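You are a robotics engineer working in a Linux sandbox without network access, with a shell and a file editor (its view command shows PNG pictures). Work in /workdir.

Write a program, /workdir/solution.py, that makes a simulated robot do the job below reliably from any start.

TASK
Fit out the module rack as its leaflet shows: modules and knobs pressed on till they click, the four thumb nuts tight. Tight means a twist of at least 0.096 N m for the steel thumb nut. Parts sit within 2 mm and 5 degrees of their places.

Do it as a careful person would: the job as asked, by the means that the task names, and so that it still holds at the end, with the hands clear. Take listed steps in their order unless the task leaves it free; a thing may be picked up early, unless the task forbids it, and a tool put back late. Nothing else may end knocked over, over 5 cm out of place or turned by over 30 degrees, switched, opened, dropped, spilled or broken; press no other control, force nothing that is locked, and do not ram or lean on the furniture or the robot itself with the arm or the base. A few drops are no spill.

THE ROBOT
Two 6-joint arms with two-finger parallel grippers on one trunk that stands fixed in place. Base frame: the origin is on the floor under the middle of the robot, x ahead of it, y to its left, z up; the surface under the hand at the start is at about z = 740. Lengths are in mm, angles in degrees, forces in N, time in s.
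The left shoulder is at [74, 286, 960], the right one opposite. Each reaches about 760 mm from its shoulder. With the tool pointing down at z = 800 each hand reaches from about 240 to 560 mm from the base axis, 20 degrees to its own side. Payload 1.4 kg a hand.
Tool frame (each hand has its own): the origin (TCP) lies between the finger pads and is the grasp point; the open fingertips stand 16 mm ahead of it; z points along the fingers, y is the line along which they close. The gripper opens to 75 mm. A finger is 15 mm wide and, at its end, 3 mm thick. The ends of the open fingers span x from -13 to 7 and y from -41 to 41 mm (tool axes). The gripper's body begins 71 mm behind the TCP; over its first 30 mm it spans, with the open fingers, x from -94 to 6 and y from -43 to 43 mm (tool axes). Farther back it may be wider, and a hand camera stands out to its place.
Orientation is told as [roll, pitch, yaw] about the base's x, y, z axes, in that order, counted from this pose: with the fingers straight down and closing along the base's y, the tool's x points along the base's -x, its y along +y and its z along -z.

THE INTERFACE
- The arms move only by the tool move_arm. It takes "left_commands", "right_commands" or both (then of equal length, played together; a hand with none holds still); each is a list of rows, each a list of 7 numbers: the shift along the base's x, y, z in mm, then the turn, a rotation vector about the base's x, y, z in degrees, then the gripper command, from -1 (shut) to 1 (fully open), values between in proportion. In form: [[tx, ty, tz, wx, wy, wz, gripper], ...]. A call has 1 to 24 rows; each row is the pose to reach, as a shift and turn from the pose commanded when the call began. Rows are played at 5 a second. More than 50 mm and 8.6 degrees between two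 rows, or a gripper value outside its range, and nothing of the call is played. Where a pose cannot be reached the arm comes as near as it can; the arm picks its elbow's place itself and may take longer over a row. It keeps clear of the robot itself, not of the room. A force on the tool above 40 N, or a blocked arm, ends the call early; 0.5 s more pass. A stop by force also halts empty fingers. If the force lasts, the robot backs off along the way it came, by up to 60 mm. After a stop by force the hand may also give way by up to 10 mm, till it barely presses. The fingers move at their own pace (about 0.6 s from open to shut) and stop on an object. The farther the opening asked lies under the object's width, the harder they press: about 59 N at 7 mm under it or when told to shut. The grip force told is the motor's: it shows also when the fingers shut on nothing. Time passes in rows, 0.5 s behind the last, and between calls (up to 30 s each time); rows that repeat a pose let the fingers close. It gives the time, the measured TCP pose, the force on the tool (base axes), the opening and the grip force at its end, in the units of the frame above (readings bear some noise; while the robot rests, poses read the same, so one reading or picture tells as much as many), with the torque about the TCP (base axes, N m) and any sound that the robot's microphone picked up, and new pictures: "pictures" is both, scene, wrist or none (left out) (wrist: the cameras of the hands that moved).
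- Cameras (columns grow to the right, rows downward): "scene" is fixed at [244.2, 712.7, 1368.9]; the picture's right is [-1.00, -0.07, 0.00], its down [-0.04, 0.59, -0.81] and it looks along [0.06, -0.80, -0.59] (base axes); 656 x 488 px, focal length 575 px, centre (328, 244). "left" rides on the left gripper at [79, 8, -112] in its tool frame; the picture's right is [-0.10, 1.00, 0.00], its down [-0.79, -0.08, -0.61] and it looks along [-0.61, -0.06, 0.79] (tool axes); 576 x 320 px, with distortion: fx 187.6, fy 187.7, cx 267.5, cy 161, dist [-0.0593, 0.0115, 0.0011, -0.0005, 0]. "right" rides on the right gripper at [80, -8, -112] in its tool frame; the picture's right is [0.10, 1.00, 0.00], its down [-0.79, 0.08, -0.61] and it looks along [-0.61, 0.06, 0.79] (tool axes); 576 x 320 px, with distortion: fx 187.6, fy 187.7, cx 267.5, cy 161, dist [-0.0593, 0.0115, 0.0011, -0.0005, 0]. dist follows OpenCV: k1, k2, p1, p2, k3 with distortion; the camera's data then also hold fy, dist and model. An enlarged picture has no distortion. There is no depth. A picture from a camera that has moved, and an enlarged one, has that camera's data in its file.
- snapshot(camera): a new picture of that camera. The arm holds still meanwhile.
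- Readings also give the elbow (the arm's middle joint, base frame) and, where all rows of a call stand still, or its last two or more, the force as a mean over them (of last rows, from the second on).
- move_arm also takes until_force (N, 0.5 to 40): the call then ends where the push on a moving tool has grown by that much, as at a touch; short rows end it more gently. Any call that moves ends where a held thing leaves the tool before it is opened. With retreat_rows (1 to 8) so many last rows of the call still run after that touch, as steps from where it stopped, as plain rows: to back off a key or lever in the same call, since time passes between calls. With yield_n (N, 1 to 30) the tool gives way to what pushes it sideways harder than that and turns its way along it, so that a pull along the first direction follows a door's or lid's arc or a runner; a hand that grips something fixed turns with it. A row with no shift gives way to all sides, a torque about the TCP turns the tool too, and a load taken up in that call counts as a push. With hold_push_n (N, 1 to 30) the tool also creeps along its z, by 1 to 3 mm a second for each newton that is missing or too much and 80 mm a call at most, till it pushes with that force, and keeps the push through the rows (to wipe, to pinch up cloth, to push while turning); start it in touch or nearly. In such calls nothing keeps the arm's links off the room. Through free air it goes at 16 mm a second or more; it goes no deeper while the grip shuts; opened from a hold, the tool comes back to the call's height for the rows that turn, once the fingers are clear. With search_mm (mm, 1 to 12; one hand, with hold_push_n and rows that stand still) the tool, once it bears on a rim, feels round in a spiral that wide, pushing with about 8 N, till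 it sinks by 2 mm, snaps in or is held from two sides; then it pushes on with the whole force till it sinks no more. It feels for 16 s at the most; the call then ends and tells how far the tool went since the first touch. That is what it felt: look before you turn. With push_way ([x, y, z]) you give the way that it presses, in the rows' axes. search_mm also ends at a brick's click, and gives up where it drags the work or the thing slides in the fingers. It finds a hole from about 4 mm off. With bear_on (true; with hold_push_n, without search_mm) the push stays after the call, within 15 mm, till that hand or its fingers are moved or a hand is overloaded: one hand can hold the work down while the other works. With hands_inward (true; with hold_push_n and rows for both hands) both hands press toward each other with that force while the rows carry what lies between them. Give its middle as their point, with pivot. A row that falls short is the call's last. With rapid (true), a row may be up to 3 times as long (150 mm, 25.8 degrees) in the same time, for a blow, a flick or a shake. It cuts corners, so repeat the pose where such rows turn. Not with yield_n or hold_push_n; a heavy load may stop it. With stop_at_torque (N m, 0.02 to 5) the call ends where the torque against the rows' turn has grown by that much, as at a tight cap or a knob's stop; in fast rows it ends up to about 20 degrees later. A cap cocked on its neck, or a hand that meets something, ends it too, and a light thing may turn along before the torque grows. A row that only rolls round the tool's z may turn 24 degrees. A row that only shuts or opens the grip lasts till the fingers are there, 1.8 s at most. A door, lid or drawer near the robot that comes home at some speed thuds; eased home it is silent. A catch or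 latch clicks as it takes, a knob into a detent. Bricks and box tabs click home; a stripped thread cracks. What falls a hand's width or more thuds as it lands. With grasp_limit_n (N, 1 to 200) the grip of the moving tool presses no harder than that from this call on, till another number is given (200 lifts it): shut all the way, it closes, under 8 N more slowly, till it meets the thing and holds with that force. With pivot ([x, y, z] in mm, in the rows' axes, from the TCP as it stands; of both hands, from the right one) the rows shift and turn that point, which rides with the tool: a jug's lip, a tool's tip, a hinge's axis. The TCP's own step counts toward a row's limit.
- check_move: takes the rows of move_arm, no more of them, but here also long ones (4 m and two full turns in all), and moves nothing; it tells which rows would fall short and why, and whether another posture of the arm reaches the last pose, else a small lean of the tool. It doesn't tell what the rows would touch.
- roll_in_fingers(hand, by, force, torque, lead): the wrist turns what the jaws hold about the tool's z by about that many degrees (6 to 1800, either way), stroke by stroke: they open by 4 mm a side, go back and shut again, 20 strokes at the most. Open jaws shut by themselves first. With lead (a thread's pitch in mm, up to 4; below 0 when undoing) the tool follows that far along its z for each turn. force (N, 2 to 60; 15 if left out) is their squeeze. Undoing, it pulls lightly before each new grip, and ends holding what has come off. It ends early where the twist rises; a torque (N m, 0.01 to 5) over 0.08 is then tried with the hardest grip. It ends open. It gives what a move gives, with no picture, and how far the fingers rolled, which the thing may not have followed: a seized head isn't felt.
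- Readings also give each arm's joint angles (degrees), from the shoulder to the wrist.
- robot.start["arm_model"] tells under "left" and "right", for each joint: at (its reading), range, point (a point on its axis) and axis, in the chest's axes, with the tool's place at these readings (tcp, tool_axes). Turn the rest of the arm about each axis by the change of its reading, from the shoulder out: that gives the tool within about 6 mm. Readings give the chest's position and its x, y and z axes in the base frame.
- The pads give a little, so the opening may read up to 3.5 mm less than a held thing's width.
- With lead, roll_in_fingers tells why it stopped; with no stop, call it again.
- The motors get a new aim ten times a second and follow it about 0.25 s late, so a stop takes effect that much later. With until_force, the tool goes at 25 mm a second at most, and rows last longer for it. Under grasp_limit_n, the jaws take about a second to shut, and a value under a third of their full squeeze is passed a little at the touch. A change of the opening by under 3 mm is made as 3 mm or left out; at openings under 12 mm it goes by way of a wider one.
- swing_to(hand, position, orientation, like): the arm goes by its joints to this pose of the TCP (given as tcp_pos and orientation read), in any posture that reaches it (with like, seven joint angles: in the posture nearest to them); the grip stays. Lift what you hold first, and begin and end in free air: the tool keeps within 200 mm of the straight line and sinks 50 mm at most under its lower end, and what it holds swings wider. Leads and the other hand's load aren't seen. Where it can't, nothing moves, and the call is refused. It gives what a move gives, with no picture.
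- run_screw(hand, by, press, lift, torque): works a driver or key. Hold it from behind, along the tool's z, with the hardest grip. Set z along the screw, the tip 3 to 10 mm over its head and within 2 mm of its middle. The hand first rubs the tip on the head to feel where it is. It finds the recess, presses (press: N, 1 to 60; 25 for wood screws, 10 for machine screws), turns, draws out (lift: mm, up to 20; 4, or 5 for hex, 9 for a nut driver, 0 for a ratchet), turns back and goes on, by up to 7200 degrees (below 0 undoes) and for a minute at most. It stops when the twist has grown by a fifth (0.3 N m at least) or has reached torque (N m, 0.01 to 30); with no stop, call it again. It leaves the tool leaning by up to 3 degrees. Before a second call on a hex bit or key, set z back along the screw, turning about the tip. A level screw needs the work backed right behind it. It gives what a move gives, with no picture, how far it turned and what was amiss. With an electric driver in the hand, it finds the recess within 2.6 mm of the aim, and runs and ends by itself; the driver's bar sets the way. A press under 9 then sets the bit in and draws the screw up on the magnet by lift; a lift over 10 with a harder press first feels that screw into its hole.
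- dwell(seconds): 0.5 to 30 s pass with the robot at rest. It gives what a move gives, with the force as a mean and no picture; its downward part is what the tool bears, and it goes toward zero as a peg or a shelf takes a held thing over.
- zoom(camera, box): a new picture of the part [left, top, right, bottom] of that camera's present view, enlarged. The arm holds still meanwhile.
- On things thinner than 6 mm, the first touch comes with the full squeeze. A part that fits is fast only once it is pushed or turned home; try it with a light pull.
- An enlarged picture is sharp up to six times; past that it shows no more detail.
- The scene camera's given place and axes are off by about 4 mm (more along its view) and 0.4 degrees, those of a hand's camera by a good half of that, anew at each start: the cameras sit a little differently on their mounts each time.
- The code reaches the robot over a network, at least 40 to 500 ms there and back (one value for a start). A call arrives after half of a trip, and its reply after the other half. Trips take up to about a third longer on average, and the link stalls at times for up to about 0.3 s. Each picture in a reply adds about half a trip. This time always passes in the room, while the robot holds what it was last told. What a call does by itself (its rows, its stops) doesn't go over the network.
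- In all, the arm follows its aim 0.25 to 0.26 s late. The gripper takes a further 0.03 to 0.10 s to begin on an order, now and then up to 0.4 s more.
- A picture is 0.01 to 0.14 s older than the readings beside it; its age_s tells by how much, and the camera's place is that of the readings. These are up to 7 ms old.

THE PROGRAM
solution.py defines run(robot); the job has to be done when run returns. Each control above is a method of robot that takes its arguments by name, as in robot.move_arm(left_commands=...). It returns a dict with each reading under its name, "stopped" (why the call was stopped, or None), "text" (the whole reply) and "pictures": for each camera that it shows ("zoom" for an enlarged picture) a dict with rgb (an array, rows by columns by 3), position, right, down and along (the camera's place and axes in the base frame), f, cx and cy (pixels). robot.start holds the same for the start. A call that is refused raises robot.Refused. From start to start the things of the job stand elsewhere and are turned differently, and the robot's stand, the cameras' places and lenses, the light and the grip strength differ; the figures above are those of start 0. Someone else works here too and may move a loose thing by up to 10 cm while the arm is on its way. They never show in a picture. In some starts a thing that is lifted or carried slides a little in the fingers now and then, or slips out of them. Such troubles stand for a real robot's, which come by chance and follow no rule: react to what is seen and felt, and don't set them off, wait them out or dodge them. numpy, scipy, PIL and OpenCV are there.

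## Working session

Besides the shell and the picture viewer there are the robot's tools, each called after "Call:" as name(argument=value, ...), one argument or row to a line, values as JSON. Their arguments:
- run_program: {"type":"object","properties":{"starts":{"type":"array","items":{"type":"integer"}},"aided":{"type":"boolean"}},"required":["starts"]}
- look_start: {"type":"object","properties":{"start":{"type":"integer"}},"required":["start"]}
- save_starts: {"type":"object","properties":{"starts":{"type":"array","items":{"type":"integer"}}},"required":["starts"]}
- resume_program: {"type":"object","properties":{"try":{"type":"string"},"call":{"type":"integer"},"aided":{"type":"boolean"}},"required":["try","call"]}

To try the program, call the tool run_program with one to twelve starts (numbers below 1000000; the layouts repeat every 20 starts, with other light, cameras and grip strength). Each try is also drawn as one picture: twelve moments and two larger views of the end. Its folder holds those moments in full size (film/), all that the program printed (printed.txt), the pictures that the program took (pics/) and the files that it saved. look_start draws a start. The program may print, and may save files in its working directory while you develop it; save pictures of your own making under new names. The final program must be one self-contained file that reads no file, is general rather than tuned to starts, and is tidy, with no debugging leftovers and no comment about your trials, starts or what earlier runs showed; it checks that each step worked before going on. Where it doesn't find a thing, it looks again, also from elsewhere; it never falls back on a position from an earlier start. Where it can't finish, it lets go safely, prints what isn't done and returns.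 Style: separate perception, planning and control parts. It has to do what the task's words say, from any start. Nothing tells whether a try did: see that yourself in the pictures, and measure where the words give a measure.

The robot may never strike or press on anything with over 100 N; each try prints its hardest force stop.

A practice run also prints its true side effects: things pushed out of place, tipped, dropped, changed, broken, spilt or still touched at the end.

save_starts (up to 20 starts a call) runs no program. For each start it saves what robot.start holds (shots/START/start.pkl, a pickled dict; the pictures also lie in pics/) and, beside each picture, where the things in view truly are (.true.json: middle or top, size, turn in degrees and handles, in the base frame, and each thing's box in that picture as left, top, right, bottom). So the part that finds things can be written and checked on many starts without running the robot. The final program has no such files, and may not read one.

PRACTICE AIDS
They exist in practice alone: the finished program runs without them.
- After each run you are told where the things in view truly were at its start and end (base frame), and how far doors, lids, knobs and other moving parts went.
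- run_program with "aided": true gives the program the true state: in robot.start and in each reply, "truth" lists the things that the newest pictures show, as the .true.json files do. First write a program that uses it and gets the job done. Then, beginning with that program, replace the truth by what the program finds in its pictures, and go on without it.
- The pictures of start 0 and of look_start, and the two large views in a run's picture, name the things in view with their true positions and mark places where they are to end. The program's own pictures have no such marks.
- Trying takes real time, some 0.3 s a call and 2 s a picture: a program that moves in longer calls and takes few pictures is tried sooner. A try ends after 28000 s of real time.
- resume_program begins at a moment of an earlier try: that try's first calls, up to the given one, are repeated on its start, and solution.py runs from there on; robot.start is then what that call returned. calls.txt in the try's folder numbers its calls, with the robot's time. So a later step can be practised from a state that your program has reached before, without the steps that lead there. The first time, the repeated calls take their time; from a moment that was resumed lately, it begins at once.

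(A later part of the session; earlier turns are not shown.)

View /workdir/tmp/m.png

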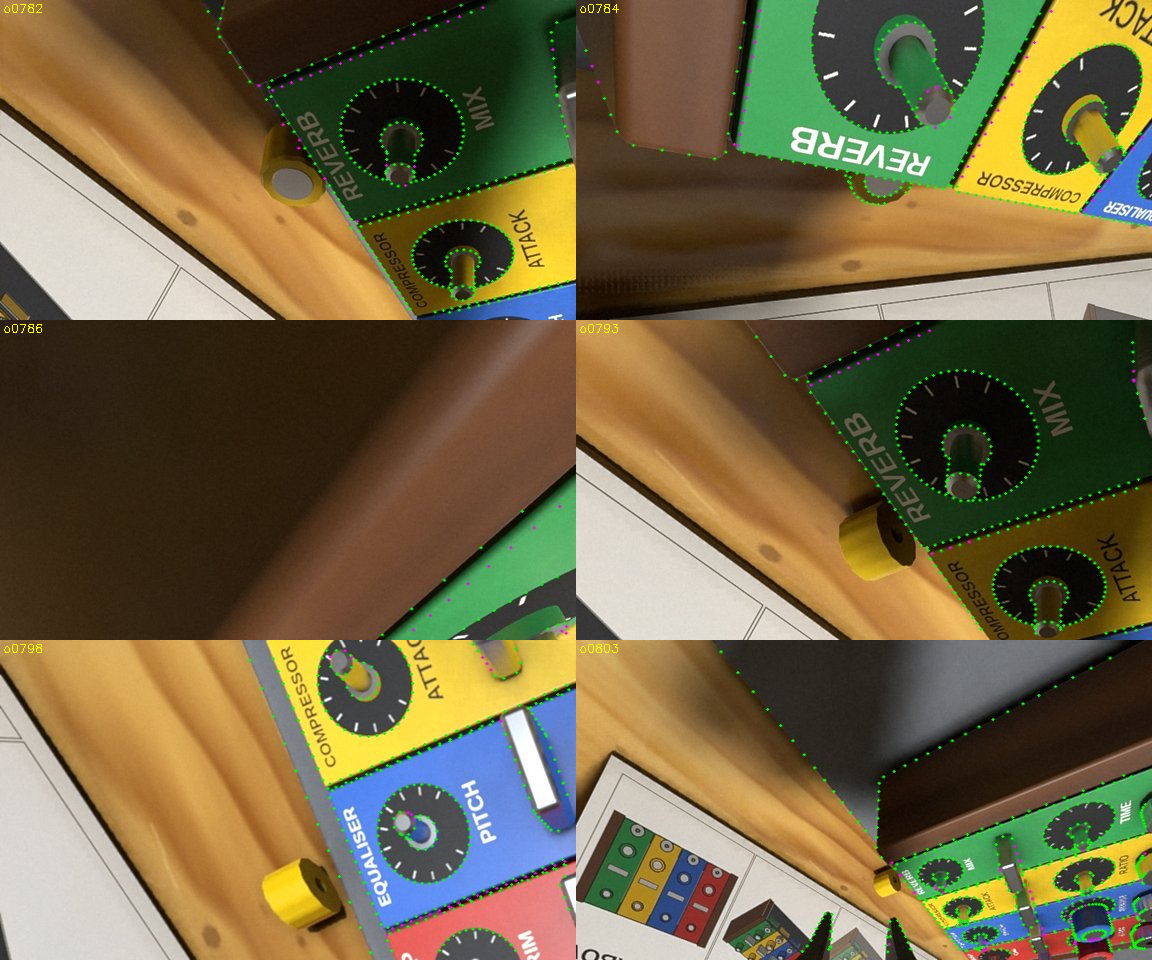

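```bash
cd /workdir && wc -l src/*.py && cat src/p6_plan.py
```

```text
   183 src/p0_geom.py
   206 src/p1_shape.py
   215 src/p2_view.py
   297 src/p3_world.py
   313 src/p4_find.py
   201 src/p5_terrain.py
   413 src/p6_plan.py
   208 src/p7_arm.py
   318 src/p8_scout.py
   508 src/p9_job.py
  2862 total


# ======================================================================================================
# Planning: grasps and transfers
# ======================================================================================================

# Where a part belongs: on which thing, its pose there, and how far above that pose the two first meet.
Seat = namedtuple("Seat", "base local entry")
# A way to pinch a thing, in its frame: the line of closing is y of axes; the fingertips stay short of the faces.
Pinch = namedtuple("Pinch", "centre axes width cost faces")
# held is the thing's pose in the tool frame; centre is the point of the thing that lies between the pads.
Grasp = namedtuple("Grasp", "cost hand tool held centre width opening")
Rest = namedtuple("Rest", "turn settled cost")
# A grasp, and the pose to which it brings the thing: its seat if final, else a place on the board.
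Move = namedtuple("Move", "cost grasp target final")

STEEPEST = np.cos(56 * DEG)         # the fingers never point farther from straight down
ROOM_COST = np.array([np.inf, 6.0, 3.0, 1.2, 0.3, 0.0])         # for no room, and for each margin of the terrain
ROUGH = 11                                                      # a rough check takes one in so many points
RELEASE = {True: 9.0, False: 18.0}                              # how far the fingers open at a seat, and elsewhere
HOVER = 26.0                                                    # from so high over a grasp the last look is taken
HANDY_X = 350.0                                                 # so far ahead the hands can lean in most ways
STROKE_OPENING = 2 * RADIUS["nut"] + 12


def seat_of(world, thing, colour):
    if thing.kind == "module":
        return Seat(world.rack, pose((0, SLOT_Y[colour], SEAT_Z)), 52.0)
    if thing.kind == "nut":
        return Seat(world.rack, pose((HOLE_X, SLOT_Y[colour], SEAT_Z + PANEL_Z)), STUD_TOP - SEAT_Z - PANEL_Z)
    return Seat(world.modules[colour], pose((SHAFT_X[thing.kind], 0, KNOB_Z)), SHAFT_TOP - KNOB_Z)


def pinches(thing):
    if thing.kind == "module":
        handle = np.array([HANDLE_X, 0, PANEL_Z + 10])
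        return [*(Pinch(handle, rots(2, k * np.pi / 2), (25.8, 7.8)[k % 2], 2.0 * (k % 2), [(-EZ, 8.7)]) for k in range(4)),
                *(Pinch(np.array([29, y, PANEL_Z / 2]), rots(0, k * np.pi / 2), PANEL_Z, 2 + abs(y) / 8, [])
                  for k in (-1, 1) for y in (-17, -8, 8, 17))]
    radius, height = RADIUS[thing.kind], HEIGHT[thing.kind]
    middle, off = (8.2, 2.5) if thing.kind == "nut" else (height / 2, 4.2)
    return [*(Pinch(z * EZ, np.eye(3), 2 * radius, cost, [(-EZ, z), (EZ, height - z), (EX, radius), (-EX, radius)])
              for z, cost in ((middle, 0.0), (middle - off, 2.0), (middle + off, 2.0))),
            *(Pinch(height / 2 * EZ, rots(0, k * np.pi / 2), height, 3.0, []) for k in (-1, 1))]


def spares(thing):
    """By how much the fingers may open beyond a pinch; over a module they stay narrower than its panel."""
    return (16, 9) if thing.round else (13, 9)


def rests(thing):
    """The ways to set a thing down: its turn as the fingers open, the turn to which it settles, and the cost."""
    if thing.kind == "module":
        return [Rest(R, R, 0.0) for R in rots(0, np.array([0, 1, -1]) * LYING_MODULE)]
    leaning = [(0, 0), (180, 180)] + [(k * a, k * b) for k in (-1, 1) for a, b in ((20, 0), (90, 90), (104, 90))]
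    return [Rest(rots(1, a * DEG), rots(1, b * DEG), 1.0 * (a != b)) for a, b in leaning]


def pinched_turns(thing, T, pinch, step):
    """How a thing may be turned once the pads have squared it up, and by how much they turn it."""
    if not thing.round:
        return T[None, :3, :3], np.zeros(1)
    across = unit(np.cross(EZ, T[:3, 2]) + 1e-3 * np.cross(T[:3, 2], EX))
    level = np.c_[np.cross(across, T[:3, 2]), across, T[:3, 2]]
    spins = np.arange(0, 360, step) if pinch.faces else [0]
    spin, askew = (a.ravel() * DEG for a in np.meshgrid(spins, np.arange(-15, 16, step)))
    return level @ rots(2, spin) @ rots(0, askew), np.abs(askew)


def grasp_choices(thing, T, pinch, spare, floor, step=15):
    """Tool poses that pinch a thing which rests at T, its poses in the tool, the costs, and a number for each way to hold it."""
    turns, askew = pinched_turns(thing, T, pinch, step)
    grips = pinch.axes @ tool_axes(0.0, np.arange(0, 360, step / 2) * DEG)
    axes = turns[:, None] @ grips
    i, j = np.nonzero((axes[..., 2, 2] < -STEEPEST) & (np.abs(axes[..., 2, 1]) < 0.62) & (askew[:, None] * 11 < spare - 5))
    axes, grips, centre = axes[i, j], grips[j], carry(T, pinch.centre)
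    overshoot = np.full(len(axes), 11.0)           # how far the fingertips reach past the centre
    for normal, distance in [(-axes[:, 2], centre[2] - floor + 0.5), *((n @ grips, d) for n, d in pinch.faces)]:
        free = distance - 1.2 - np.abs(normal[:, :2]) @ [FINGERTIP_HALF, pinch.width / 2 + 2.5]
        overshoot = np.where(normal[:, 2] > STEEPEST, np.minimum(overshoot, free / np.maximum(normal[:, 2], 0.1)), overshoot)
    pads = np.c_[np.full(len(axes), GRIP_POINT[0]), 0 * overshoot, FINGERTIP_Z - overshoot]
    tools = poses_of(centre - np.einsum("nij,nj->ni", axes, pads), axes)
    held = poses_of(pads - pinch.centre @ grips, grips.transpose(0, 2, 1))
    costs = pinch.cost + (askew[i] / (12 * DEG)) ** 2 + 16 * axes[:, 2, 1] ** 2 + 0.6 * np.maximum(4 - overshoot, 0) ** 1.5
    return tools, held, np.where(overshoot > 0, costs, np.inf), j


def landed(tools, spare):
    """How high tools stand till their fingers close by so much, if the lower fingertip has come down on the floor."""
    return shifted(tools, (np.abs(tools[..., 2, 1]) * spare / 2)[..., None] * EZ)


def effort(world, hand, tools, lift):
    """What it costs an arm to come down on each of some tool poses: a stretched arm is a shaky one."""
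    q, above = (world.errors[hand].rough_joints(shifted(tools, height * EZ)) for height in (0, lift))
    room = np.minimum(joint_room(q, EASY_LOW), joint_room(above, EASY_LOW)) / DEG
    cost = (np.maximum(12 - room, 0) / 6) ** 2 + (np.maximum(-q[..., 2] / DEG - 10, 0) / 25) ** 2
    return np.where(room > 2, cost, np.inf)


def leaning(tools, scale):
    """What it costs to tilt the hand away from the tilt at which its camera sees best."""
    return ((np.arcsin(-tools[..., 2, 0]) / DEG - 8) / scale) ** 2


def repeating(tools, thing):
    """What it costs to try a thing again with the hand much as it was when that failed."""
    return sum(5 * np.exp(-(((tools - tool) / [1, 1, 1, 40]) ** 2).sum((1, 2))) for tool in thing.misses)


def unseen(world, terrain, hand, tools, thing):
    """What it costs if the hand's camera does not see a thing as the hand comes down on it."""
    return 4.0 * terrain.hides(carry_all(tools, world.mount(hand)[None, :3, 3])[:, 0] + HOVER * EZ, world.middle(thing))


def crowded(costs, world, terrain, hand, tools, opening, stride=1):
    """Adds to the costs of some tool poses what it costs the hand to come near other things or the robot's stand."""
    mount, possible = world.mount(hand), np.isfinite(costs)
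    room = terrain.room(tools[possible], hand_points(mount, opening)[::stride])
    bulk = carry_all(tools[possible], np.vstack([BODY_POINTS[::9], carry(mount, CAMERA_POINTS[::3])])[::min(stride, 4)])
    from_stand = np.maximum(bulk[..., 0] - STAND_FRONT, bulk[..., 2] - STAND_TOP).min(1)
    costs = costs.copy()
    costs[possible] += ROOM_COST[np.searchsorted((0, *Terrain.MARGINS), room)] + (np.maximum(32 - from_stand, 0) / 10) ** 2
    return costs


def upright(T):
    return T[2, 2] > np.cos(8 * DEG)


def leaders(costs, groups, count):
    """The numbers of the few cheapest entries of each group."""
    order = np.lexsort((costs, groups))
    rank = np.arange(len(order)) - np.searchsorted(groups[order], groups[order])
    return order[(rank < count) & np.isfinite(costs[order])]


class Planner:
    """Plans how one part gets to its seat, by way of places on the board where one grasp will not do."""

    MOVE_COST = 5.0

    def __init__(self, world, thing, seat, hand, but=(), keep_clear=()):
        self.world, self.thing, self.seat, self.hand = world, thing, seat, hand
        self.terrain, self.rests = terrain_of(world, [thing, *but]), rests(thing)
        self.ground = terrain_of(world, [thing, *but], keep_clear) if keep_clear else self.terrain
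        self.alone, self.grasps, self.free_places, self.onward = (
            functools.lru_cache(None)(method) for method in (self.alone, self.grasps, self.free_places, self.onward))

    def alone(self, *up):
        """A pose in free air in which the given direction of the thing points up, and the terrain of the thing alone."""
        T = pose((400, 0, 1000), turn_onto(np.array(up), EZ))
        return T, Terrain([(self.thing.shape, T)])

    def suited(self, grasps, turn):
        """Those grasps in which the thing can be taken up or set down when it is turned so; all, if no turn is given."""
        if turn is None:
            return grasps
        ups = [grasp.held[:3, :3] @ turn[2] for grasp in grasps]
        grasps = [grasp for grasp, up in zip(grasps, ups) if up[2] < -STEEPEST and abs(up[1]) < 0.1]
        if self.thing.round:
            return grasps
        (T, own), mount = self.alone(*turn[2].round(3)), self.world.mounts[self.hand]
        return [grasp for grasp in grasps if own.room(T @ inverse(grasp.held)[None], hand_points(mount, grasp.opening))]

    def grasps(self, hand):
        """For each way to hold the thing, the hand's best grasp on it where it lies."""
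        found = self.search_grasps(hand, 15)
        if self.thing.round and (not found or found[0].cost > 6):
            found = self.search_grasps(hand, 7.5)
        return found if self.thing.round else self.suited(found, self.world.pose(self.thing)[:3, :3])

    def search_grasps(self, hand, step):
        world, thing, found = self.world, self.thing, []
        floors = np.unique(world.floor(world.middle(thing) + level_shifts(20, 20)))
        for pinch, spare, floor in itertools.product(pinches(thing), spares(thing), floors):
            tools, held, costs, ways = grasp_choices(thing, world.pose(thing), pinch, spare, floor, step)
            costs += effort(world, hand, tools, HOVER) + leaning(tools, 35) + repeating(tools, thing)
            costs += unseen(world, self.terrain, hand, tools, thing) + 1.5 * (spare < 10) + 0.7 * (hand != self.hand)
            opening = pinch.width + spare
            best, stood = leaders(costs, ways, 8 if found and found[0].cost < 1.5 else len(costs)), landed(tools, spare)
            best = best[leaders(crowded(costs[best], world, self.terrain, hand, stood[best], opening, ROUGH), ways[best], 90 / step)]
            costs = crowded(costs[best], world, self.terrain, hand, stood[best], opening)
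            found += [Grasp(costs[k], hand, tools[best[k]], held[best[k]], pinch.centre, pinch.width, opening)
                      for k in leaders(costs, ways[best], 1)]
            found.sort(key=lambda grasp: grasp.cost)
        return found

    def plain_grasps(self, hand, turn):
        """Some grasps on the thing wherever it rests on the board, turned so."""
        T, spare, found = resting(self.thing.shape, turn, np.zeros(3), 0.0), spares(self.thing)[0], []
        for pinch in pinches(self.thing)[:1 if self.thing.round else None]:
            tools, _, costs, _ = grasp_choices(self.thing, T, pinch, spare, 0.0)
            found += [Grasp(cost, hand, tool, inverse(tool) @ T, pinch.centre, pinch.width, pinch.width + spare)
                      for cost, tool in zip(costs, tools) if cost < pinch.cost + 1.0]
        return self.suited([found[k] for k in self.world.rng.permutation(len(found))[:90]], turn)

    def free_places(self, k):
        """The places at which the thing may be set down in its k-th way, and their costs."""
        targets, costs = self.draw_places(self.rests[k].turn)
        return targets, costs + self.rests[k].cost

    def draw_places(self, turn):
        """Random poses on the board in which the thing, turned so, has room; and their costs."""
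        world, shape, terrain, uniform = self.world, self.thing.shape, self.ground, self.world.rng.uniform
        T = resting(shape, turn, np.zeros(3), 0.0)
        outline = np.unique(np.round(carry(T, shape.skin)[:, :2] / 5), axis=0) * 5
        footprint = np.c_[outline, np.full(len(outline), 2.0)]
        spots = carry(world.pose(world.board), uniform(-1, 1, (1000 if self.thing.round else 12000, 3)) * [*BOARD_HALF, 0])
        frames = poses_of(spots, rots(2, uniform(0, 2 * np.pi, len(spots))))
        support = footprint * [[2.2, 2.2, 1], [0.6, 0.8, 1]][not self.thing.round]
        frames = frames[(world.floor(carry_all(frames, support[::ROUGH // 2])) == BOARD_Z).all(1)]
        frames = frames[terrain.room(frames, footprint[::ROUGH]) >= 7]
        frames = frames[terrain.room(frames, footprint) >= 7][:250]
        tight = sum(terrain.room(frames, footprint + spare * unit(footprint * [1, 1, 0])) < 10 for spare in (0, 10, 22))
        far = np.linalg.norm(frames[:, :2, 3] - world.pose(world.rack)[:2, 3], axis=1)
        return frames @ T, 0.8 * tight + far / 300

    def goals(self, stops):
        """Where the next move may lead with so many stops to make: turn, poses, and the cost from there on."""
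        if stops == 0:
            spins = np.arange(0, 360, 15) * DEG if self.thing.round else np.zeros(1)
            yield np.eye(3), self.world.pose(self.seat.base) @ self.seat.local @ poses_of(0.0, rots(2, spins)), 0 * spins
        for k, rest in enumerate(self.rests) if stops else ():
            if upright(rest.settled) == (stops == 1) and rest.settled[2, 2] > -0.5:
                targets, costs = self.free_places(k)
                yield rest.turn, targets, costs + self.MOVE_COST + self.onward(k, stops - 1)

    def onward(self, k, stops):
        """The cost of the way to the seat, with so many more stops, from each free place of the k-th kind."""
        rest, targets = self.rests[k], self.free_places(k)[0]
        starts = targets @ inverse(resting(self.thing.shape, rest.turn, np.zeros(3), 0.0))
        starts = starts @ resting(self.thing.shape, rest.settled, np.zeros(3), 0.0)
        best, stride = np.full(len(starts), np.inf), ROUGH if self.thing.round else 1
        for hand in HANDS:
            plain = self.plain_grasps(hand, rest.settled)
            for turn, targets, costs in self.goals(stops):
                grasps = self.suited(plain, turn)
                if grasps and len(targets) and len(starts):
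                    ahead = self.holding(grasps, targets, costs[:, None], stops == 0, ROUGH if stops else stride).min(0)
                    ahead += [grasp.cost for grasp in grasps]
                    best = np.minimum(best, self.holding(grasps, starts, ahead, False, stride).min(1))
        return best

    def holding(self, grasps, targets, costs, final, stride=1):
        """Adds to some costs what it takes to hold the thing at each target (rows) in each grasp (columns)."""
        world, hand = self.world, grasps[0].hand
        tools = targets[:, None] @ np.linalg.inv([grasp.held for grasp in grasps])
        costs = costs + leaning(tools, 15 if final else 35) + effort(world, hand, tools, self.seat.entry + 14 if final else HOVER)
        if final and self.thing.kind == "nut":
            turned = targets[:, None] @ pose(R=rots(2, -75 * DEG)) @ np.linalg.inv(targets[:, None]) @ tools
            costs += np.minimum(effort(world, hand, turned, 0), 4)
        widths = np.array([grasp.width for grasp in grasps])
        for width in np.unique(widths):
            same = widths == width
            costs[:, same] = crowded(costs[:, same], world, self.terrain, hand, tools[:, same], width + RELEASE[final], stride)
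        return costs

    def best_move(self, choices, goals, final):
        """The cheapest move to any of the goals, with a grasp out of one of the lists."""
        moves, start = [], self.world.pose(self.thing)[:3, 3]
        for turn, targets, costs in goals:
            for grasps in filter(None, (self.suited(grasps, turn)[:40] for grasps in choices)):
                costs_ = (costs + np.linalg.norm(targets[:, :3, 3] - start, axis=1) / 250)[:, None] + [g.cost for g in grasps]
                rough = self.holding(grasps, targets, costs_, final, ROUGH)
                for g, grasp in enumerate(grasps):
                    best = np.argsort(rough[:, g])[:6]
                    exact = self.holding([grasp], targets[best], costs_[best, g:g + 1], final)[:, 0]
                    moves += [Move(cost, grasp, targets[t], final) for cost, t in zip(exact, best) if np.isfinite(cost)]
        return min(moves, key=lambda move: move.cost, default=None)

    def next_move(self):
        """The first move of the best way to the seat; its cost is that of the whole way."""
        choices, best = [self.grasps(hand) for hand in HANDS], None
        for stops in range(0 if upright(self.world.pose(self.thing)) else 1, 4) if any(choices) else ():
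            if best is None or best.cost > (stops + 1.5) * self.MOVE_COST + 3 * stops:
                move = self.best_move(choices, self.goals(stops), stops == 0)
                best = move if move and (best is None or move.cost < best.cost) else best
        return best

    def aside(self, grasps=None):
        """The best move to any free place, with one of the given grasps or of all."""
        goals = ((rest.turn, *self.free_places(k), 4 * (1 - rest.settled[2, 2])) for k, rest in enumerate(self.rests))
        return self.best_move([grasps] if grasps else [self.grasps(hand) for hand in HANDS],
                              ((turn, targets, costs + lying) for turn, targets, costs, lying in goals), False)

    def as_taken(self, grasp, turn):
        """The best move that lets a held thing go just over a free place, leaning as it did when it was taken up.

        A module is righted as far as the hand can manage.
        """
        up = turn[2] if self.thing.round else max((rest.turn[2] for rest in self.rests), key=lambda up: up @ turn[2])
        righting, goals = rotvec(turn_onto(up, turn[2])), []
        for share in (0,) if self.thing.round else (0, 0.25, 0.5, 0.75, 1):
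            targets, costs = self.draw_places(turn @ rot(share * righting))
            costs += np.abs(targets[:, 0, 3] - HANDY_X) / 50 + (1 - share) * np.linalg.norm(righting) / (5 * DEG)
            goals += [(None, shifted(targets, drop * EZ), costs + drop) for drop in ((4, 8, 12) if self.thing.round else (4,))]
        return self.best_move([[grasp]], goals, False)


def finger_reach(points, margin):
    """For points in the frames of some tools: how far out each finger meets them, if it is larger by a margin."""
    x, y, z = np.moveaxis(points, -1, 0)
    between = (x > np.interp(z, FINGER[:, 4], FINGER[:, 0]) - margin) & (x < FINGER[-1, 1] + margin)
    return np.where(between & (z < FINGERTIP_Z + 1.5 * margin), [-y, y], -99.0)


class Snatching:
    """Searches grips of any lean, which hold a thing by friction alone, just as it lies."""

    def __init__(self, world, thing, hand):
        self.world, self.thing, self.hand, self.terrain = world, thing, hand, terrain_of(world)
        self.skin = carry(world.pose(thing), thing.shape.surface(1.5 if thing.round else 4.0))

    def overlap(self, tools, opening, stride=1):
        return self.terrain.overlap(tools, hand_points(self.world.mount(self.hand), opening)[::stride])

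    def stood(self, tools, spare):
        return landed(tools, spare) if self.thing.round else tools

    def first_guesses(self, count=12000):
        world, shape, uniform = self.world, self.thing.shape, self.world.rng.uniform
        heading, spin = uniform(-np.pi, np.pi, (2, count))
        axes = rots(2, heading) @ rots(1, np.arccos(uniform(0.45, 1, count))) @ rots(2, spin) @ TOOL_DOWN
        anchors = shape.middle + uniform(-1, 1, (count, 3)) * np.minimum(0.3 * (shape.high - shape.low), 30)
        tools = poses_of(carry(world.pose(self.thing), anchors) - axes @ GRIP_POINT, axes)
        tools = tools[np.isfinite(effort(world, self.hand, tools, HOVER))]
        return tools[np.argsort(self.overlap(tools, 30 if self.thing.round else 70, ROUGH))[:500]]

    def rated(self, tools):
        """The grasps that come of closing the fingers at some tool poses, each after its cost with all overlap counted."""
        world, thing, into_thing = self.world, self.thing, inverse(self.world.pose(self.thing))
        points = (self.skin - tools[:, None, :3, 3]) @ tools[:, :3, :3]
        inner, reach, outer = (finger_reach(points, margin) for margin in (-3.5 if thing.round else -2.5, 0.0, 2.0))
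        weights = np.exp((reach - reach.max(2, keepdims=True)) / 0.7)
        contacts = (weights[..., None] * points).sum(2) / weights.sum(2)[..., None]
        widths, centres = reach.max(2).sum(0), contacts.mean(0)
        openings = 4 * np.ceil((outer.max(2) + [centres[:, 1], -centres[:, 1]]).max(0) / 2) + 8
        middles = np.einsum("nij,nj->ni", tools[:, :3, :3], centres) + tools[:, :3, 3]
        tools = shifted(tools, centres[:, 1:2] * tools[:, :3, 1])
        brink = np.minimum(widths - inner.max(2).sum(0), 8)         # how much of the width only the pads' rims hold
        slant = np.linalg.norm((contacts[1] - contacts[0])[:, ::2], axis=1) / np.maximum(widths, 1)
        arm = np.linalg.norm((middles - world.middle(thing))[:, :2], axis=1)
        costs = effort(world, self.hand, tools, HOVER) + repeating(tools, thing) + (slant / 0.3) ** 2 + (arm / 15) ** 2
        costs += 3 * brink + unseen(world, self.terrain, self.hand, tools, thing) if thing.round else brink ** 2 / 2
        rated = []
        for opening in np.unique(openings[openings <= 75]):
            some = np.flatnonzero((openings == opening) & (widths > 6) & np.isfinite(costs))
            rated += [(costs[k] + overlap, Grasp(costs[k], self.hand, tools[k], inverse(into_thing @ tools[k]),
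                                                 carry(into_thing, middles[k]), widths[k], opening))
                      for k, overlap in zip(some, self.overlap(self.stood(tools[some], opening - widths[some]), opening))]
        return rated

    def grasps(self):
        """Improves the first guesses by ever smaller random changes."""
        found, tools = [], self.first_guesses()
        for scale in np.geomspace(3, 0.6, 12):
            found = sorted(found + self.rated(tools), key=lambda rated: rated[0])[:30] if len(tools) else found
            tools = np.array([nudged(grasp.tool, scale * self.world.rng.normal(0, np.repeat([0.8, 2 * DEG], 3)))
                              for _, grasp in found for _ in range(12)])
        return [grasp._replace(cost=crowded(np.array([grasp.cost]), self.world, self.terrain, self.hand,
                                            self.stood(grasp.tool[None], grasp.opening - grasp.width), grasp.opening)[0])
                for _, grasp in found]


def plan_snatch(world, thing, rival=np.inf):
    """The best grip by friction alone on a thing, if it is clearly better than a pinch of the given cost."""
    limit = rival - (6 if thing.round else 11)
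    grasps = [grasp for hand in HANDS for grasp in Snatching(world, thing, hand).grasps()] if limit > 0 else []
    return min((grasp for grasp in grasps if grasp.cost < limit), key=lambda grasp: grasp.cost, default=None)


def plan_clearing(world, thing, seat, hand):
    """A loose neighbour that keeps a thing from its way to the seat."""
    def gap(other):
        return np.linalg.norm(carry(world.pose(other), other.shape.skin[::5]) - world.middle(thing), axis=1).min()

    neighbours = sorted((other for other in world.parts if other.loose and other is not thing and gap(other) < 150), key=gap)
    for count in range(1, min(len(neighbours), 4) + 1):
        if Planner(world, thing, seat, hand, but=neighbours[:count]).next_move():
            return neighbours[count - 1]
    return None


def tools_round(hand, point, pads, tilt):
    """Tool poses that put a point of the tool on a point of the room, turning clockwise from one to the next."""
    radial = np.arctan2(*(point - arm_base(hand))[1::-1])
    axes = tool_axes(radial + np.arange(105, -106, -15) * DEG, tilt)
    return poses_of(point - axes @ pads, axes)


def plan_strokes(world, nut, seat):
    """The hand, and its tool poses round a seated nut in the sense of tightening, that give the longest easy stroke."""
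    terrain, point, options = terrain_of(world, [nut]), carry(world.pose(seat.base) @ seat.local, 9.5 * EZ), []
    for hand, tilt in itertools.product(HANDS, np.arange(8, 48, 6) * DEG):
        tools = tools_round(hand, point, GRIP_POINT, tilt)
        costs = crowded(effort(world, hand, tools, 22) + leaning(tools, 25), world, terrain, hand, tools, STROKE_OPENING)
        for first, last in itertools.combinations(range(len(tools)), 2):
            options.append((last - first - 1.5 * costs[first:last + 1].max(), hand, tools[first:last + 1]))
    worth, hand, tools = max(options, key=lambda option: option[0])
    return (hand, tools) if np.isfinite(worth) else None


def plan_push(world, thing, point):
    """The hand, and the tool pose in which its shut fingertips stand on a point of a thing."""
    terrain, options = terrain_of(world, [thing]), []
    for hand, tilt in itertools.product(HANDS, np.arange(0, 54, 6) * DEG):
        tools = tools_round(hand, point, FINGERTIP_Z * EZ, tilt)
        costs = crowded(effort(world, hand, tools, 15) + leaning(tools, 15), world, terrain, hand, tools, 0.0)
        options.append((costs.min(), hand, tools[costs.argmin()]))
    cost, hand, tool = min(options, key=lambda option: option[0])
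    return (hand, tool) if np.isfinite(cost) else None
```

```bash
cd /workdir && cat src/p5_terrain.py && cat tmp/gap.py && cat tmp/lib.py
```

```text
# ======================================================================================================
# Planning: free room, ways and viewpoints
# ======================================================================================================

STAND_FRONT, STAND_TOP = 160.0, 858.0


def stand_shape():
    """The robot's platform and the feet of its arms, in the base frame."""
    shape = Shape().box((0, STAND_FRONT), (-436, 436), (TABLE_Z, STAND_TOP), "dark")
    for hand in HANDS:
        shape.cylinder(*arm_base(hand)[:2], 62, (TABLE_Z, 1020), "dark")
    return shape.done()


def bench_shape():
    """Room left to the other things on the bench, in the frame of the site: leaflets, shirts, walls and boxes."""
    shape = Shape().block((150, 450, -700, 300, -10), (310, 450, -700, 300, 270), "any")
    shape.box((-245, 160), (-700, -355), (-10, 32), "any").box((-240, -100), (357, 700), (-10, 42), "any")
    shape.box((-600, 450), (-850, -650), (-10, 900), "any").box((350, 600), (-700, 800), (-10, 900), "any")
    return shape.box((-100, 70), (372, 700), (-10, 57), "any").box((70, 450), (355, 700), (-10, 68), "any").done(200)


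STAND, BENCH = stand_shape(), bench_shape()
FINGER_POINTS = np.vstack([finger_blocks(Shape(), 0, [1], slice(3, 6)).done().surface(4.0),
                           finger_blocks(Shape(), 0, [1], slice(0, 4)).done().surface(7.0)])
BODY_POINTS = np.vstack([Shape().box((-98, 10), (-47, 47), (-95, -67), "dark").done().surface(12.0),
                         Shape().cylinder(-44, 0, 34, (-200, -100), "dark").done().surface(25.0),
                         Shape().box((-10, 70), (-10, 14), (-130, -112), "dark").done().surface(12.0)])
CAMERA_POINTS = Shape().box((-14, 14), (-14, 14), (-25, 3), "dark").done().surface(9.0)


def raised(T, height):
    """A tool's pose so much higher. Near the stand, of which the robot keeps its hands clear, the way up slants off it."""
    return shifted(T, height * (EZ + np.clip((STAND_FRONT + 40 - T[0, 3]) / 40, 0, 0.7) * EX))


def hand_points(mount, opening):
    """Points on the outside of a hand, in its tool frame; the body and the camera are given some reserve."""
    finger = FINGER_POINTS + opening / 2 * EY
    return np.vstack([finger, finger * [1, -1, 1], BODY_POINTS, carry(mount, CAMERA_POINTS)])


class Terrain:
    """A map of heights. What lies above it can be reached from straight overhead."""

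    CELL, CORNER, CELLS = 2.0, np.array([0.0, -700.0]), np.array([500, 700])
    MARGINS = (1.0, 2.5, 4.5, 7.0, 10.0)
    reliefs = {}            # for each shape: the pose at which it was last mapped, the cells, and its heights there

    def __init__(self, solids, unknown_base=BOARD_Z):
        self.unknown_base = unknown_base        # up to this height the ground may bear something unknown
        self.height = np.full(self.CELLS, TABLE_Z, np.float32)
        for shape, T in solids:
            cells, heights = self.relief(shape, T)
            self.height[cells] = np.maximum(self.height[cells], heights)
        self.grown = []
        for margin in self.MARGINS:
            offsets = np.arange(-5, 6) * self.CELL
            disc = np.hypot(offsets, offsets[:, None]) <= margin + self.CELL / 2
            self.grown.append(cv2.dilate(self.height, disc.astype(np.uint8)))

    def relief(self, shape, T):
        outline, known = carry(T, shape.skin), self.reliefs.get(shape)
        if known is None or np.abs(carry(known[0], shape.skin) - outline).max() > 0.2 + shape.radius / 250:
            low, high = self.cells(outline.min(0) - self.CELL), self.cells(outline.max(0) + self.CELL)
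            cells, sky = np.s_[low[0]:high[0] + 1, low[1]:high[1] + 1], carry(T, shape.middle) + 1e6 * EZ
            ground = self.CORNER + (np.mgrid[cells].reshape(2, -1).T + 0.5) * self.CELL
            rays = unit(np.c_[ground, np.full(len(ground), BOARD_Z)] - sky)
            heights = [sky[2] + some[:, 2] * shape.hits(carry(inverse(T), sky), some @ T[:3, :3])[0]
                       for some in np.array_split(rays, 1 + len(rays) // 5000)]
            known = self.reliefs[shape] = T, cells, np.concatenate(heights).reshape(self.height[cells].shape)
        return known[1:]

    def cells(self, points):
        index = np.clip(((points[..., :2] - self.CORNER) / self.CELL).astype(int), 0, self.CELLS - 1)
        return index[..., 0], index[..., 1]

    def at(self, points):
        return self.height[self.cells(points)]

    def room(self, poses, points):
        """For each pose of a body given by points: the widest margin that it keeps sideways, 0 if it collides."""
        room = np.zeros(len(poses))
        for first in range(0, len(poses), 400):
            placed = carry_all(poses[first:first + 400], points)
            (i, j), z = self.cells(placed), placed[..., 2]
            body, point = np.nonzero(self.grown[-1][i, j] >= z)
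            i, j, z, kept = i[body, point], j[body, point], z[body, point], room[first:first + 400]
            kept[:] = self.MARGINS[-1]
            for narrower, grown in reversed(list(zip((0, *self.MARGINS), self.grown))):
                kept[body[grown[i, j] >= z]] = narrower
        return room

    def overlap(self, poses, points):
        """A cost for each pose of a body that grows with how much of it comes near anything, or runs into it."""
        placed = carry_all(poses, points)
        cells, z = self.cells(placed), placed[..., 2]
        return sum(weight * np.sqrt((grown[cells] >= z).mean(1)) for weight, grown in zip((100, 20, 8, 3), self.grown))

    def lift_needed(self, poses, points):
        """How far each pose lies too low for travel, which passes over any loose thing, known or not."""
        placed = carry_all(poses, points)
        ground = self.grown[-1][self.cells(placed)]
        return (np.maximum(ground, np.clip(ground, BOARD_Z, self.unknown_base) + 70) + 15 - placed[..., 2]).max(1)

    def hides(self, eyes, targets):
        """Whether something stands between each eye and its target."""
        rays = eyes - targets
        ways = [targets + np.minimum(rise / np.maximum(rays[:, 2:], 1.0), 1) * rays for rise in (14, 24, 36, 48, 58, 68, 85, 97)]
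        return np.any([self.at(points) >= points[:, 2] for points in ways], axis=0)

    def sight(self, eyes, targets):
        """How well each target is seen from its eye, from 0 to 1: near, steep and unhidden is best."""
        rays = eyes - targets
        range_, slant = np.linalg.norm(rays, axis=1), rays[:, 0] / np.maximum(rays[:, 2], 1.0)
        clear = (targets[:, 0] + (STAND_TOP - targets[:, 2]) * slant > STAND_FRONT + 20) & ~self.hides(eyes, targets)
        return clear * np.clip(rays[:, 2] / range_ / 0.6, 0, 1) ** 2 / (1 + (range_ / 330) ** 4)

    def shown(self, picture, targets):
        """How well a picture shows each target."""
        pixels, depth = picture.project(targets)
        beside_hand = cast(picture.eye, unit(targets - picture.eye), [picture.hand])[1] < 0
        return self.sight(picture.eye, targets) * (picture.holds(pixels, 10) & (depth > 0) & beside_hand)


def terrain_of(world, but=(), extra=()):
    held = [thing for thing in world.things if thing.parent in HANDS]
    solids = [(STAND, np.eye(4)), *world.solids([*but, *held]), *extra]
    astray = any(module.fallen and not module.sure for module in world.modules.values())
    return Terrain(solids + ([(BENCH, world.site)] if world.rack.found else []), BOARD_Z + 65 * astray)


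HIGH_POSTURE = np.array([0, 0, 76]) * DEG
PARKED = np.array([42, -25, 15, 84, 0, 0]) * DEG


def joint_steps(hand, waypoints, pace=1.0):
    """Cuts a way through joint space into steps that each fit in one row."""
    path = []
    for a, b in zip(waypoints, waypoints[1:]):
        twists = np.array([jacobian(hand, a + share * (b - a)) @ (b - a) for share in (0, 0.5, 1)])
        count = max(np.linalg.norm(twists[:, :3], axis=1).max() / 32,
                    np.linalg.norm(twists[:, 3:], axis=1).max() / (6 * DEG))
        path += list(np.linspace(a, b, int(np.ceil(count / pace)) + 1)[1:])
    return path


def plan_way(errors, terrain, start, goal, points):
    """Readings that lead from start to goal, raising the hand on the way as far as it has to."""
    ways = []
    for share in (0, 0.15, 0.3, 0.5, 0.75, 1):
        a, b = start.copy(), goal.copy()
        for q in (a, b):
            q[1:4] += share * (HIGH_POSTURE - q[1:4])
        path = joint_steps(errors.hand, [start, a, b, goal])
        knots = np.array([start, *path])
        samples = np.vstack([knots, (knots[1:] + knots[:-1]) / 2])
        tools = np.array([errors.tool(q, 0.0) for q in samples])
        low, ends = terrain.lift_needed(tools, points), [0, len(path)]
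        away = np.linalg.norm(tools[:, None, :2, 3] - tools[ends, :2, 3], axis=2)
        ways.append((np.maximum(low - np.maximum(low[ends] + 2 - 0.4 * away, 0).max(1), 0).sum(), path))
        if ways[-1][0] == 0:
            break
    return min(ways, key=lambda way: way[0])[1]


LOOKING_WIDTH = 24.0                                           # the opening at which the fingers hide least
SURVEY_WINDOW = np.array([[-0.74, -0.84], [0.74, -0.03]])      # what a survey picture covers, in tangents of angles
CLOSE_WINDOW = np.array([[-0.9, -0.7], [0.9, -0.15]])          # where a thing may lie for a close look
WIDE_WINDOW = np.array([[-1.1, -0.78], [1.1, 0.15]])           # where the rack may lie in a whole picture


class Viewpoints:
    """A random choice of poses that a hand can take, with its camera in a box."""

    def __init__(self, world, terrain, hand, low, high, count):
        uniform, mount = world.rng.uniform, world.mount(hand)
        eyes = uniform(low, high, (count, 3))
        eyes = eyes[np.linalg.norm(np.abs(eyes[:, :2]) - arm_base("left")[:2], axis=1) > 130]
        heading = np.arctan2(*(eyes - arm_base(hand))[:, 1::-1].T)
        axes = tool_axes(heading + uniform(-105, 105, len(eyes)) * DEG, uniform(-35, 35, len(eyes)) * DEG)
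        poses = poses_of(eyes - axes @ mount[:3, 3], axes)
        joints = world.errors[hand].rough_joints(poses)
        poses = poses[(joint_room(joints, EASY_LOW) > 3 * DEG) & (joints[:, 0] * SIDE[hand] > -76 * DEG)]
        self.poses = poses[terrain.lift_needed(poses, hand_points(mount, 40)[::7]) < -5]
        self.joints = world.errors[hand].rough_joints(self.poses)
        self.nearness = np.exp(-np.abs(self.joints - world.joints[hand]).max(1) / 8)
        self.hand, self.terrain, self.cameras = hand, terrain, self.poses @ mount
        self.eyes = self.cameras[:, :3, 3]

    def worth(self, targets, window):
        """How well each pose (rows) shows each target (columns) within a window of its picture."""
        local = (targets - self.eyes[:, None]) @ self.cameras[:, :3, :3]
        flat = local[..., :2] / np.maximum(local[..., 2:], 1.0)
        i, j = np.nonzero(((flat > window[0]) & (flat < window[1])).all(-1))
        worth = np.zeros(flat.shape[:2])
        worth[i, j] = self.terrain.sight(self.eyes[i], targets[j])
        return worth
exec(open("/workdir/tmp/pl.py").read().split("\nif __name__")[0])
def world_with(s,mounted=True):
    w=true_world(s)
    for c in COLOURS:
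        th=w.modules[c]
        if mounted: seat=seat_of(w,th,c); w.put(th,seat.local,np.eye(6),seat.base); th.fitted=True
    return w
def place(w,th,x,y,a,yaw):
    R=rots(2,yaw*DEG)@rots(0,a*DEG); p=carry(w.site,[x,y,0]); w.put(th,resting(th.shape,R,p,float(w.floor(p))),np.eye(6))
def depth(w,th,g):
    pts=carry(g.held,th.shape.surface(1.0)); out=[]
    for s in (-1,1):
        r=s*pts[:,1]; k=np.exp((r-r.max())/0.3); out.append((pts*k[:,None]).sum(0)/k.sum())
    return np.array(out)
def hp(T): return 'yaw%.0f tilt%.0f roll%.0f' % (np.arctan2(-T[0, 1], T[1, 1]) / DEG, np.arcsin(-T[2, 0]) / DEG, np.arcsin(T[2, 1]) / DEG)
CASES=[(13,115.5,-36,90,89),(13,141.7,-26,180,0),(12,102.7,76.2,0,0),(12,117.5,75.7,90,0),(12,117.5,75.7,90,45),(12,117.5,75.7,90,90),(12,117.5,75.7,90,-45)]
if __name__=='__main__':
  for s,x,y,a,yaw in CASES:
    for mounted in (True,False):
        w=world_with(s,mounted); th=max(w.nuts,key=lambda n:w.middle(n)[0]); place(w,th,x,y,a,yaw)
        m=Planner(w,th,seat_of(w,th,'red'),'left').next_move(); g=plan_snatch(w,th)
        print(s,x,y,a,yaw,'mounted' if mounted else 'empty  ','pinch',m and '%.1f %s'%(m.grasp.cost,hp(m.grasp.tool)),'| snatch',g and '%.1f %s %s w%.0f'%(g.cost,g.hand,hp(g.tool),g.width),g and ((16-depth(w,th,g)[:,2]).round(1),depth(w,th,g)[:,0].round(1)),flush=True)
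import sys,glob,pickle,json,os,time
for f in sorted(glob.glob('/workdir/src/p[0-9]*.py')): exec(compile(open(f).read(),f,'exec'))
np.set_printoptions(precision=2,suppress=True,linewidth=200)
D6=np.array([1,1,1,57.3,57.3,57.3])
def readpose(r,h): return pose(r[h+'_tcp_pos'],Rotation.from_euler('xyz',r[h+'_orientation'],degrees=True).as_matrix()@TOOL_DOWN)
def load(run):
    L=pickle.load(open(run+'/log.pkl','rb')); files=sorted(glob.glob(run+'/pics/*.png'),key=lambda f:int(os.path.basename(f).split('_')[0])); files=[f for f in files if '/000_' not in f]
    out=[]; k=0; last=L[0][2]
    for i,(name,kw,r,*rest) in enumerate(L[1:]):
        if 'left_tcp_pos' in r: last=r
        for c,p in r.get('pictures',{}).items():
            out.append(dict(cam=kw['camera'],zoom=name=='zoom',data=p,file=files[k],read=last,i=i+1)); k+=1
    return L,out
def pdata(e): return dict(e['data'],rgb=cv2.imread(e['file'])[:,:,::-1])
def draw(p,solids,wanted,sc=1,reach=3,gain=1):
    E=Edges(p,solids,wanted).search(reach); im=np.clip(p.image[:,:,::-1]*gain,0,255).astype(np.uint8); im=cv2.resize(im,None,fx=sc,fy=sc,interpolation=cv2.INTER_CUBIC)
    miss,w,_=E.compare([T for _,T in solids],1.0)
    for px,ww in zip(E.pixels,w):
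        cv2.circle(im,tuple(np.round(((px+.5)*sc-.5)*16).astype(int)),16,(0,255,0) if ww>.4 else (255,0,255),-1,cv2.LINE_AA,4)
    return im
def montage(ims,cols,path='/workdir/tmp/a.png'):
    H=max(i.shape[0] for i in ims); W=max(i.shape[1] for i in ims); ims=[np.pad(i,((0,H-i.shape[0]),(0,W-i.shape[1]),(0,0))) for i in ims]
    while len(ims)%cols: ims.append(0*ims[0])
    cv2.imwrite(path,np.vstack([np.hstack(ims[i:i+cols]) for i in range(0,len(ims),cols)]))
RACKS=[(411,-30),(461,20),(461,120),(411,70),(561,20),(511,20),(461,20),(511,20),(461,120),(511,20),(561,-30),(511,-80),(511,-30),(511,20),(511,70),(461,20),(461,-30),(461,-30),(511,70),(461,-80)]
class Replay:
    """feeds logged pictures to a fresh World"""
    def __init__(s,run):
        s.L,s.P=load(run); st=s.L[0][2]
        s.world=World({h:inverse(readpose(st,h))@camera_pose(st['pictures'][h]) for h in HANDS}); s.white={}; s.at=0
    def pictures(s):
        for e in s.P:
            h=e['cam']
            if h=='scene': continue
            for name,kw,r,_ in s.L[s.at:e['i']]:
                for k in HANDS:
                    if k+'_tcp_pos' in r:
                        q=joints_for(k,readpose(r,k))
                        if np.isfinite(q).all(): s.world.arm_moved(k,q)
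            s.at=e['i']; d=pdata(e)
            if h not in s.white: s.white[h]=white_of(d['rgb'])
            s.world.arm_moved(h,joints_for(h,camera_pose(d)@inverse(s.world.mounts[h])))
            p=Picture(d,s.white[h]); op=e['read'][h+'_opening']; p.T=s.world.camera(h); p.hand=(hand_shape(op),s.world.pose(h))
            yield e,h,op,p
```

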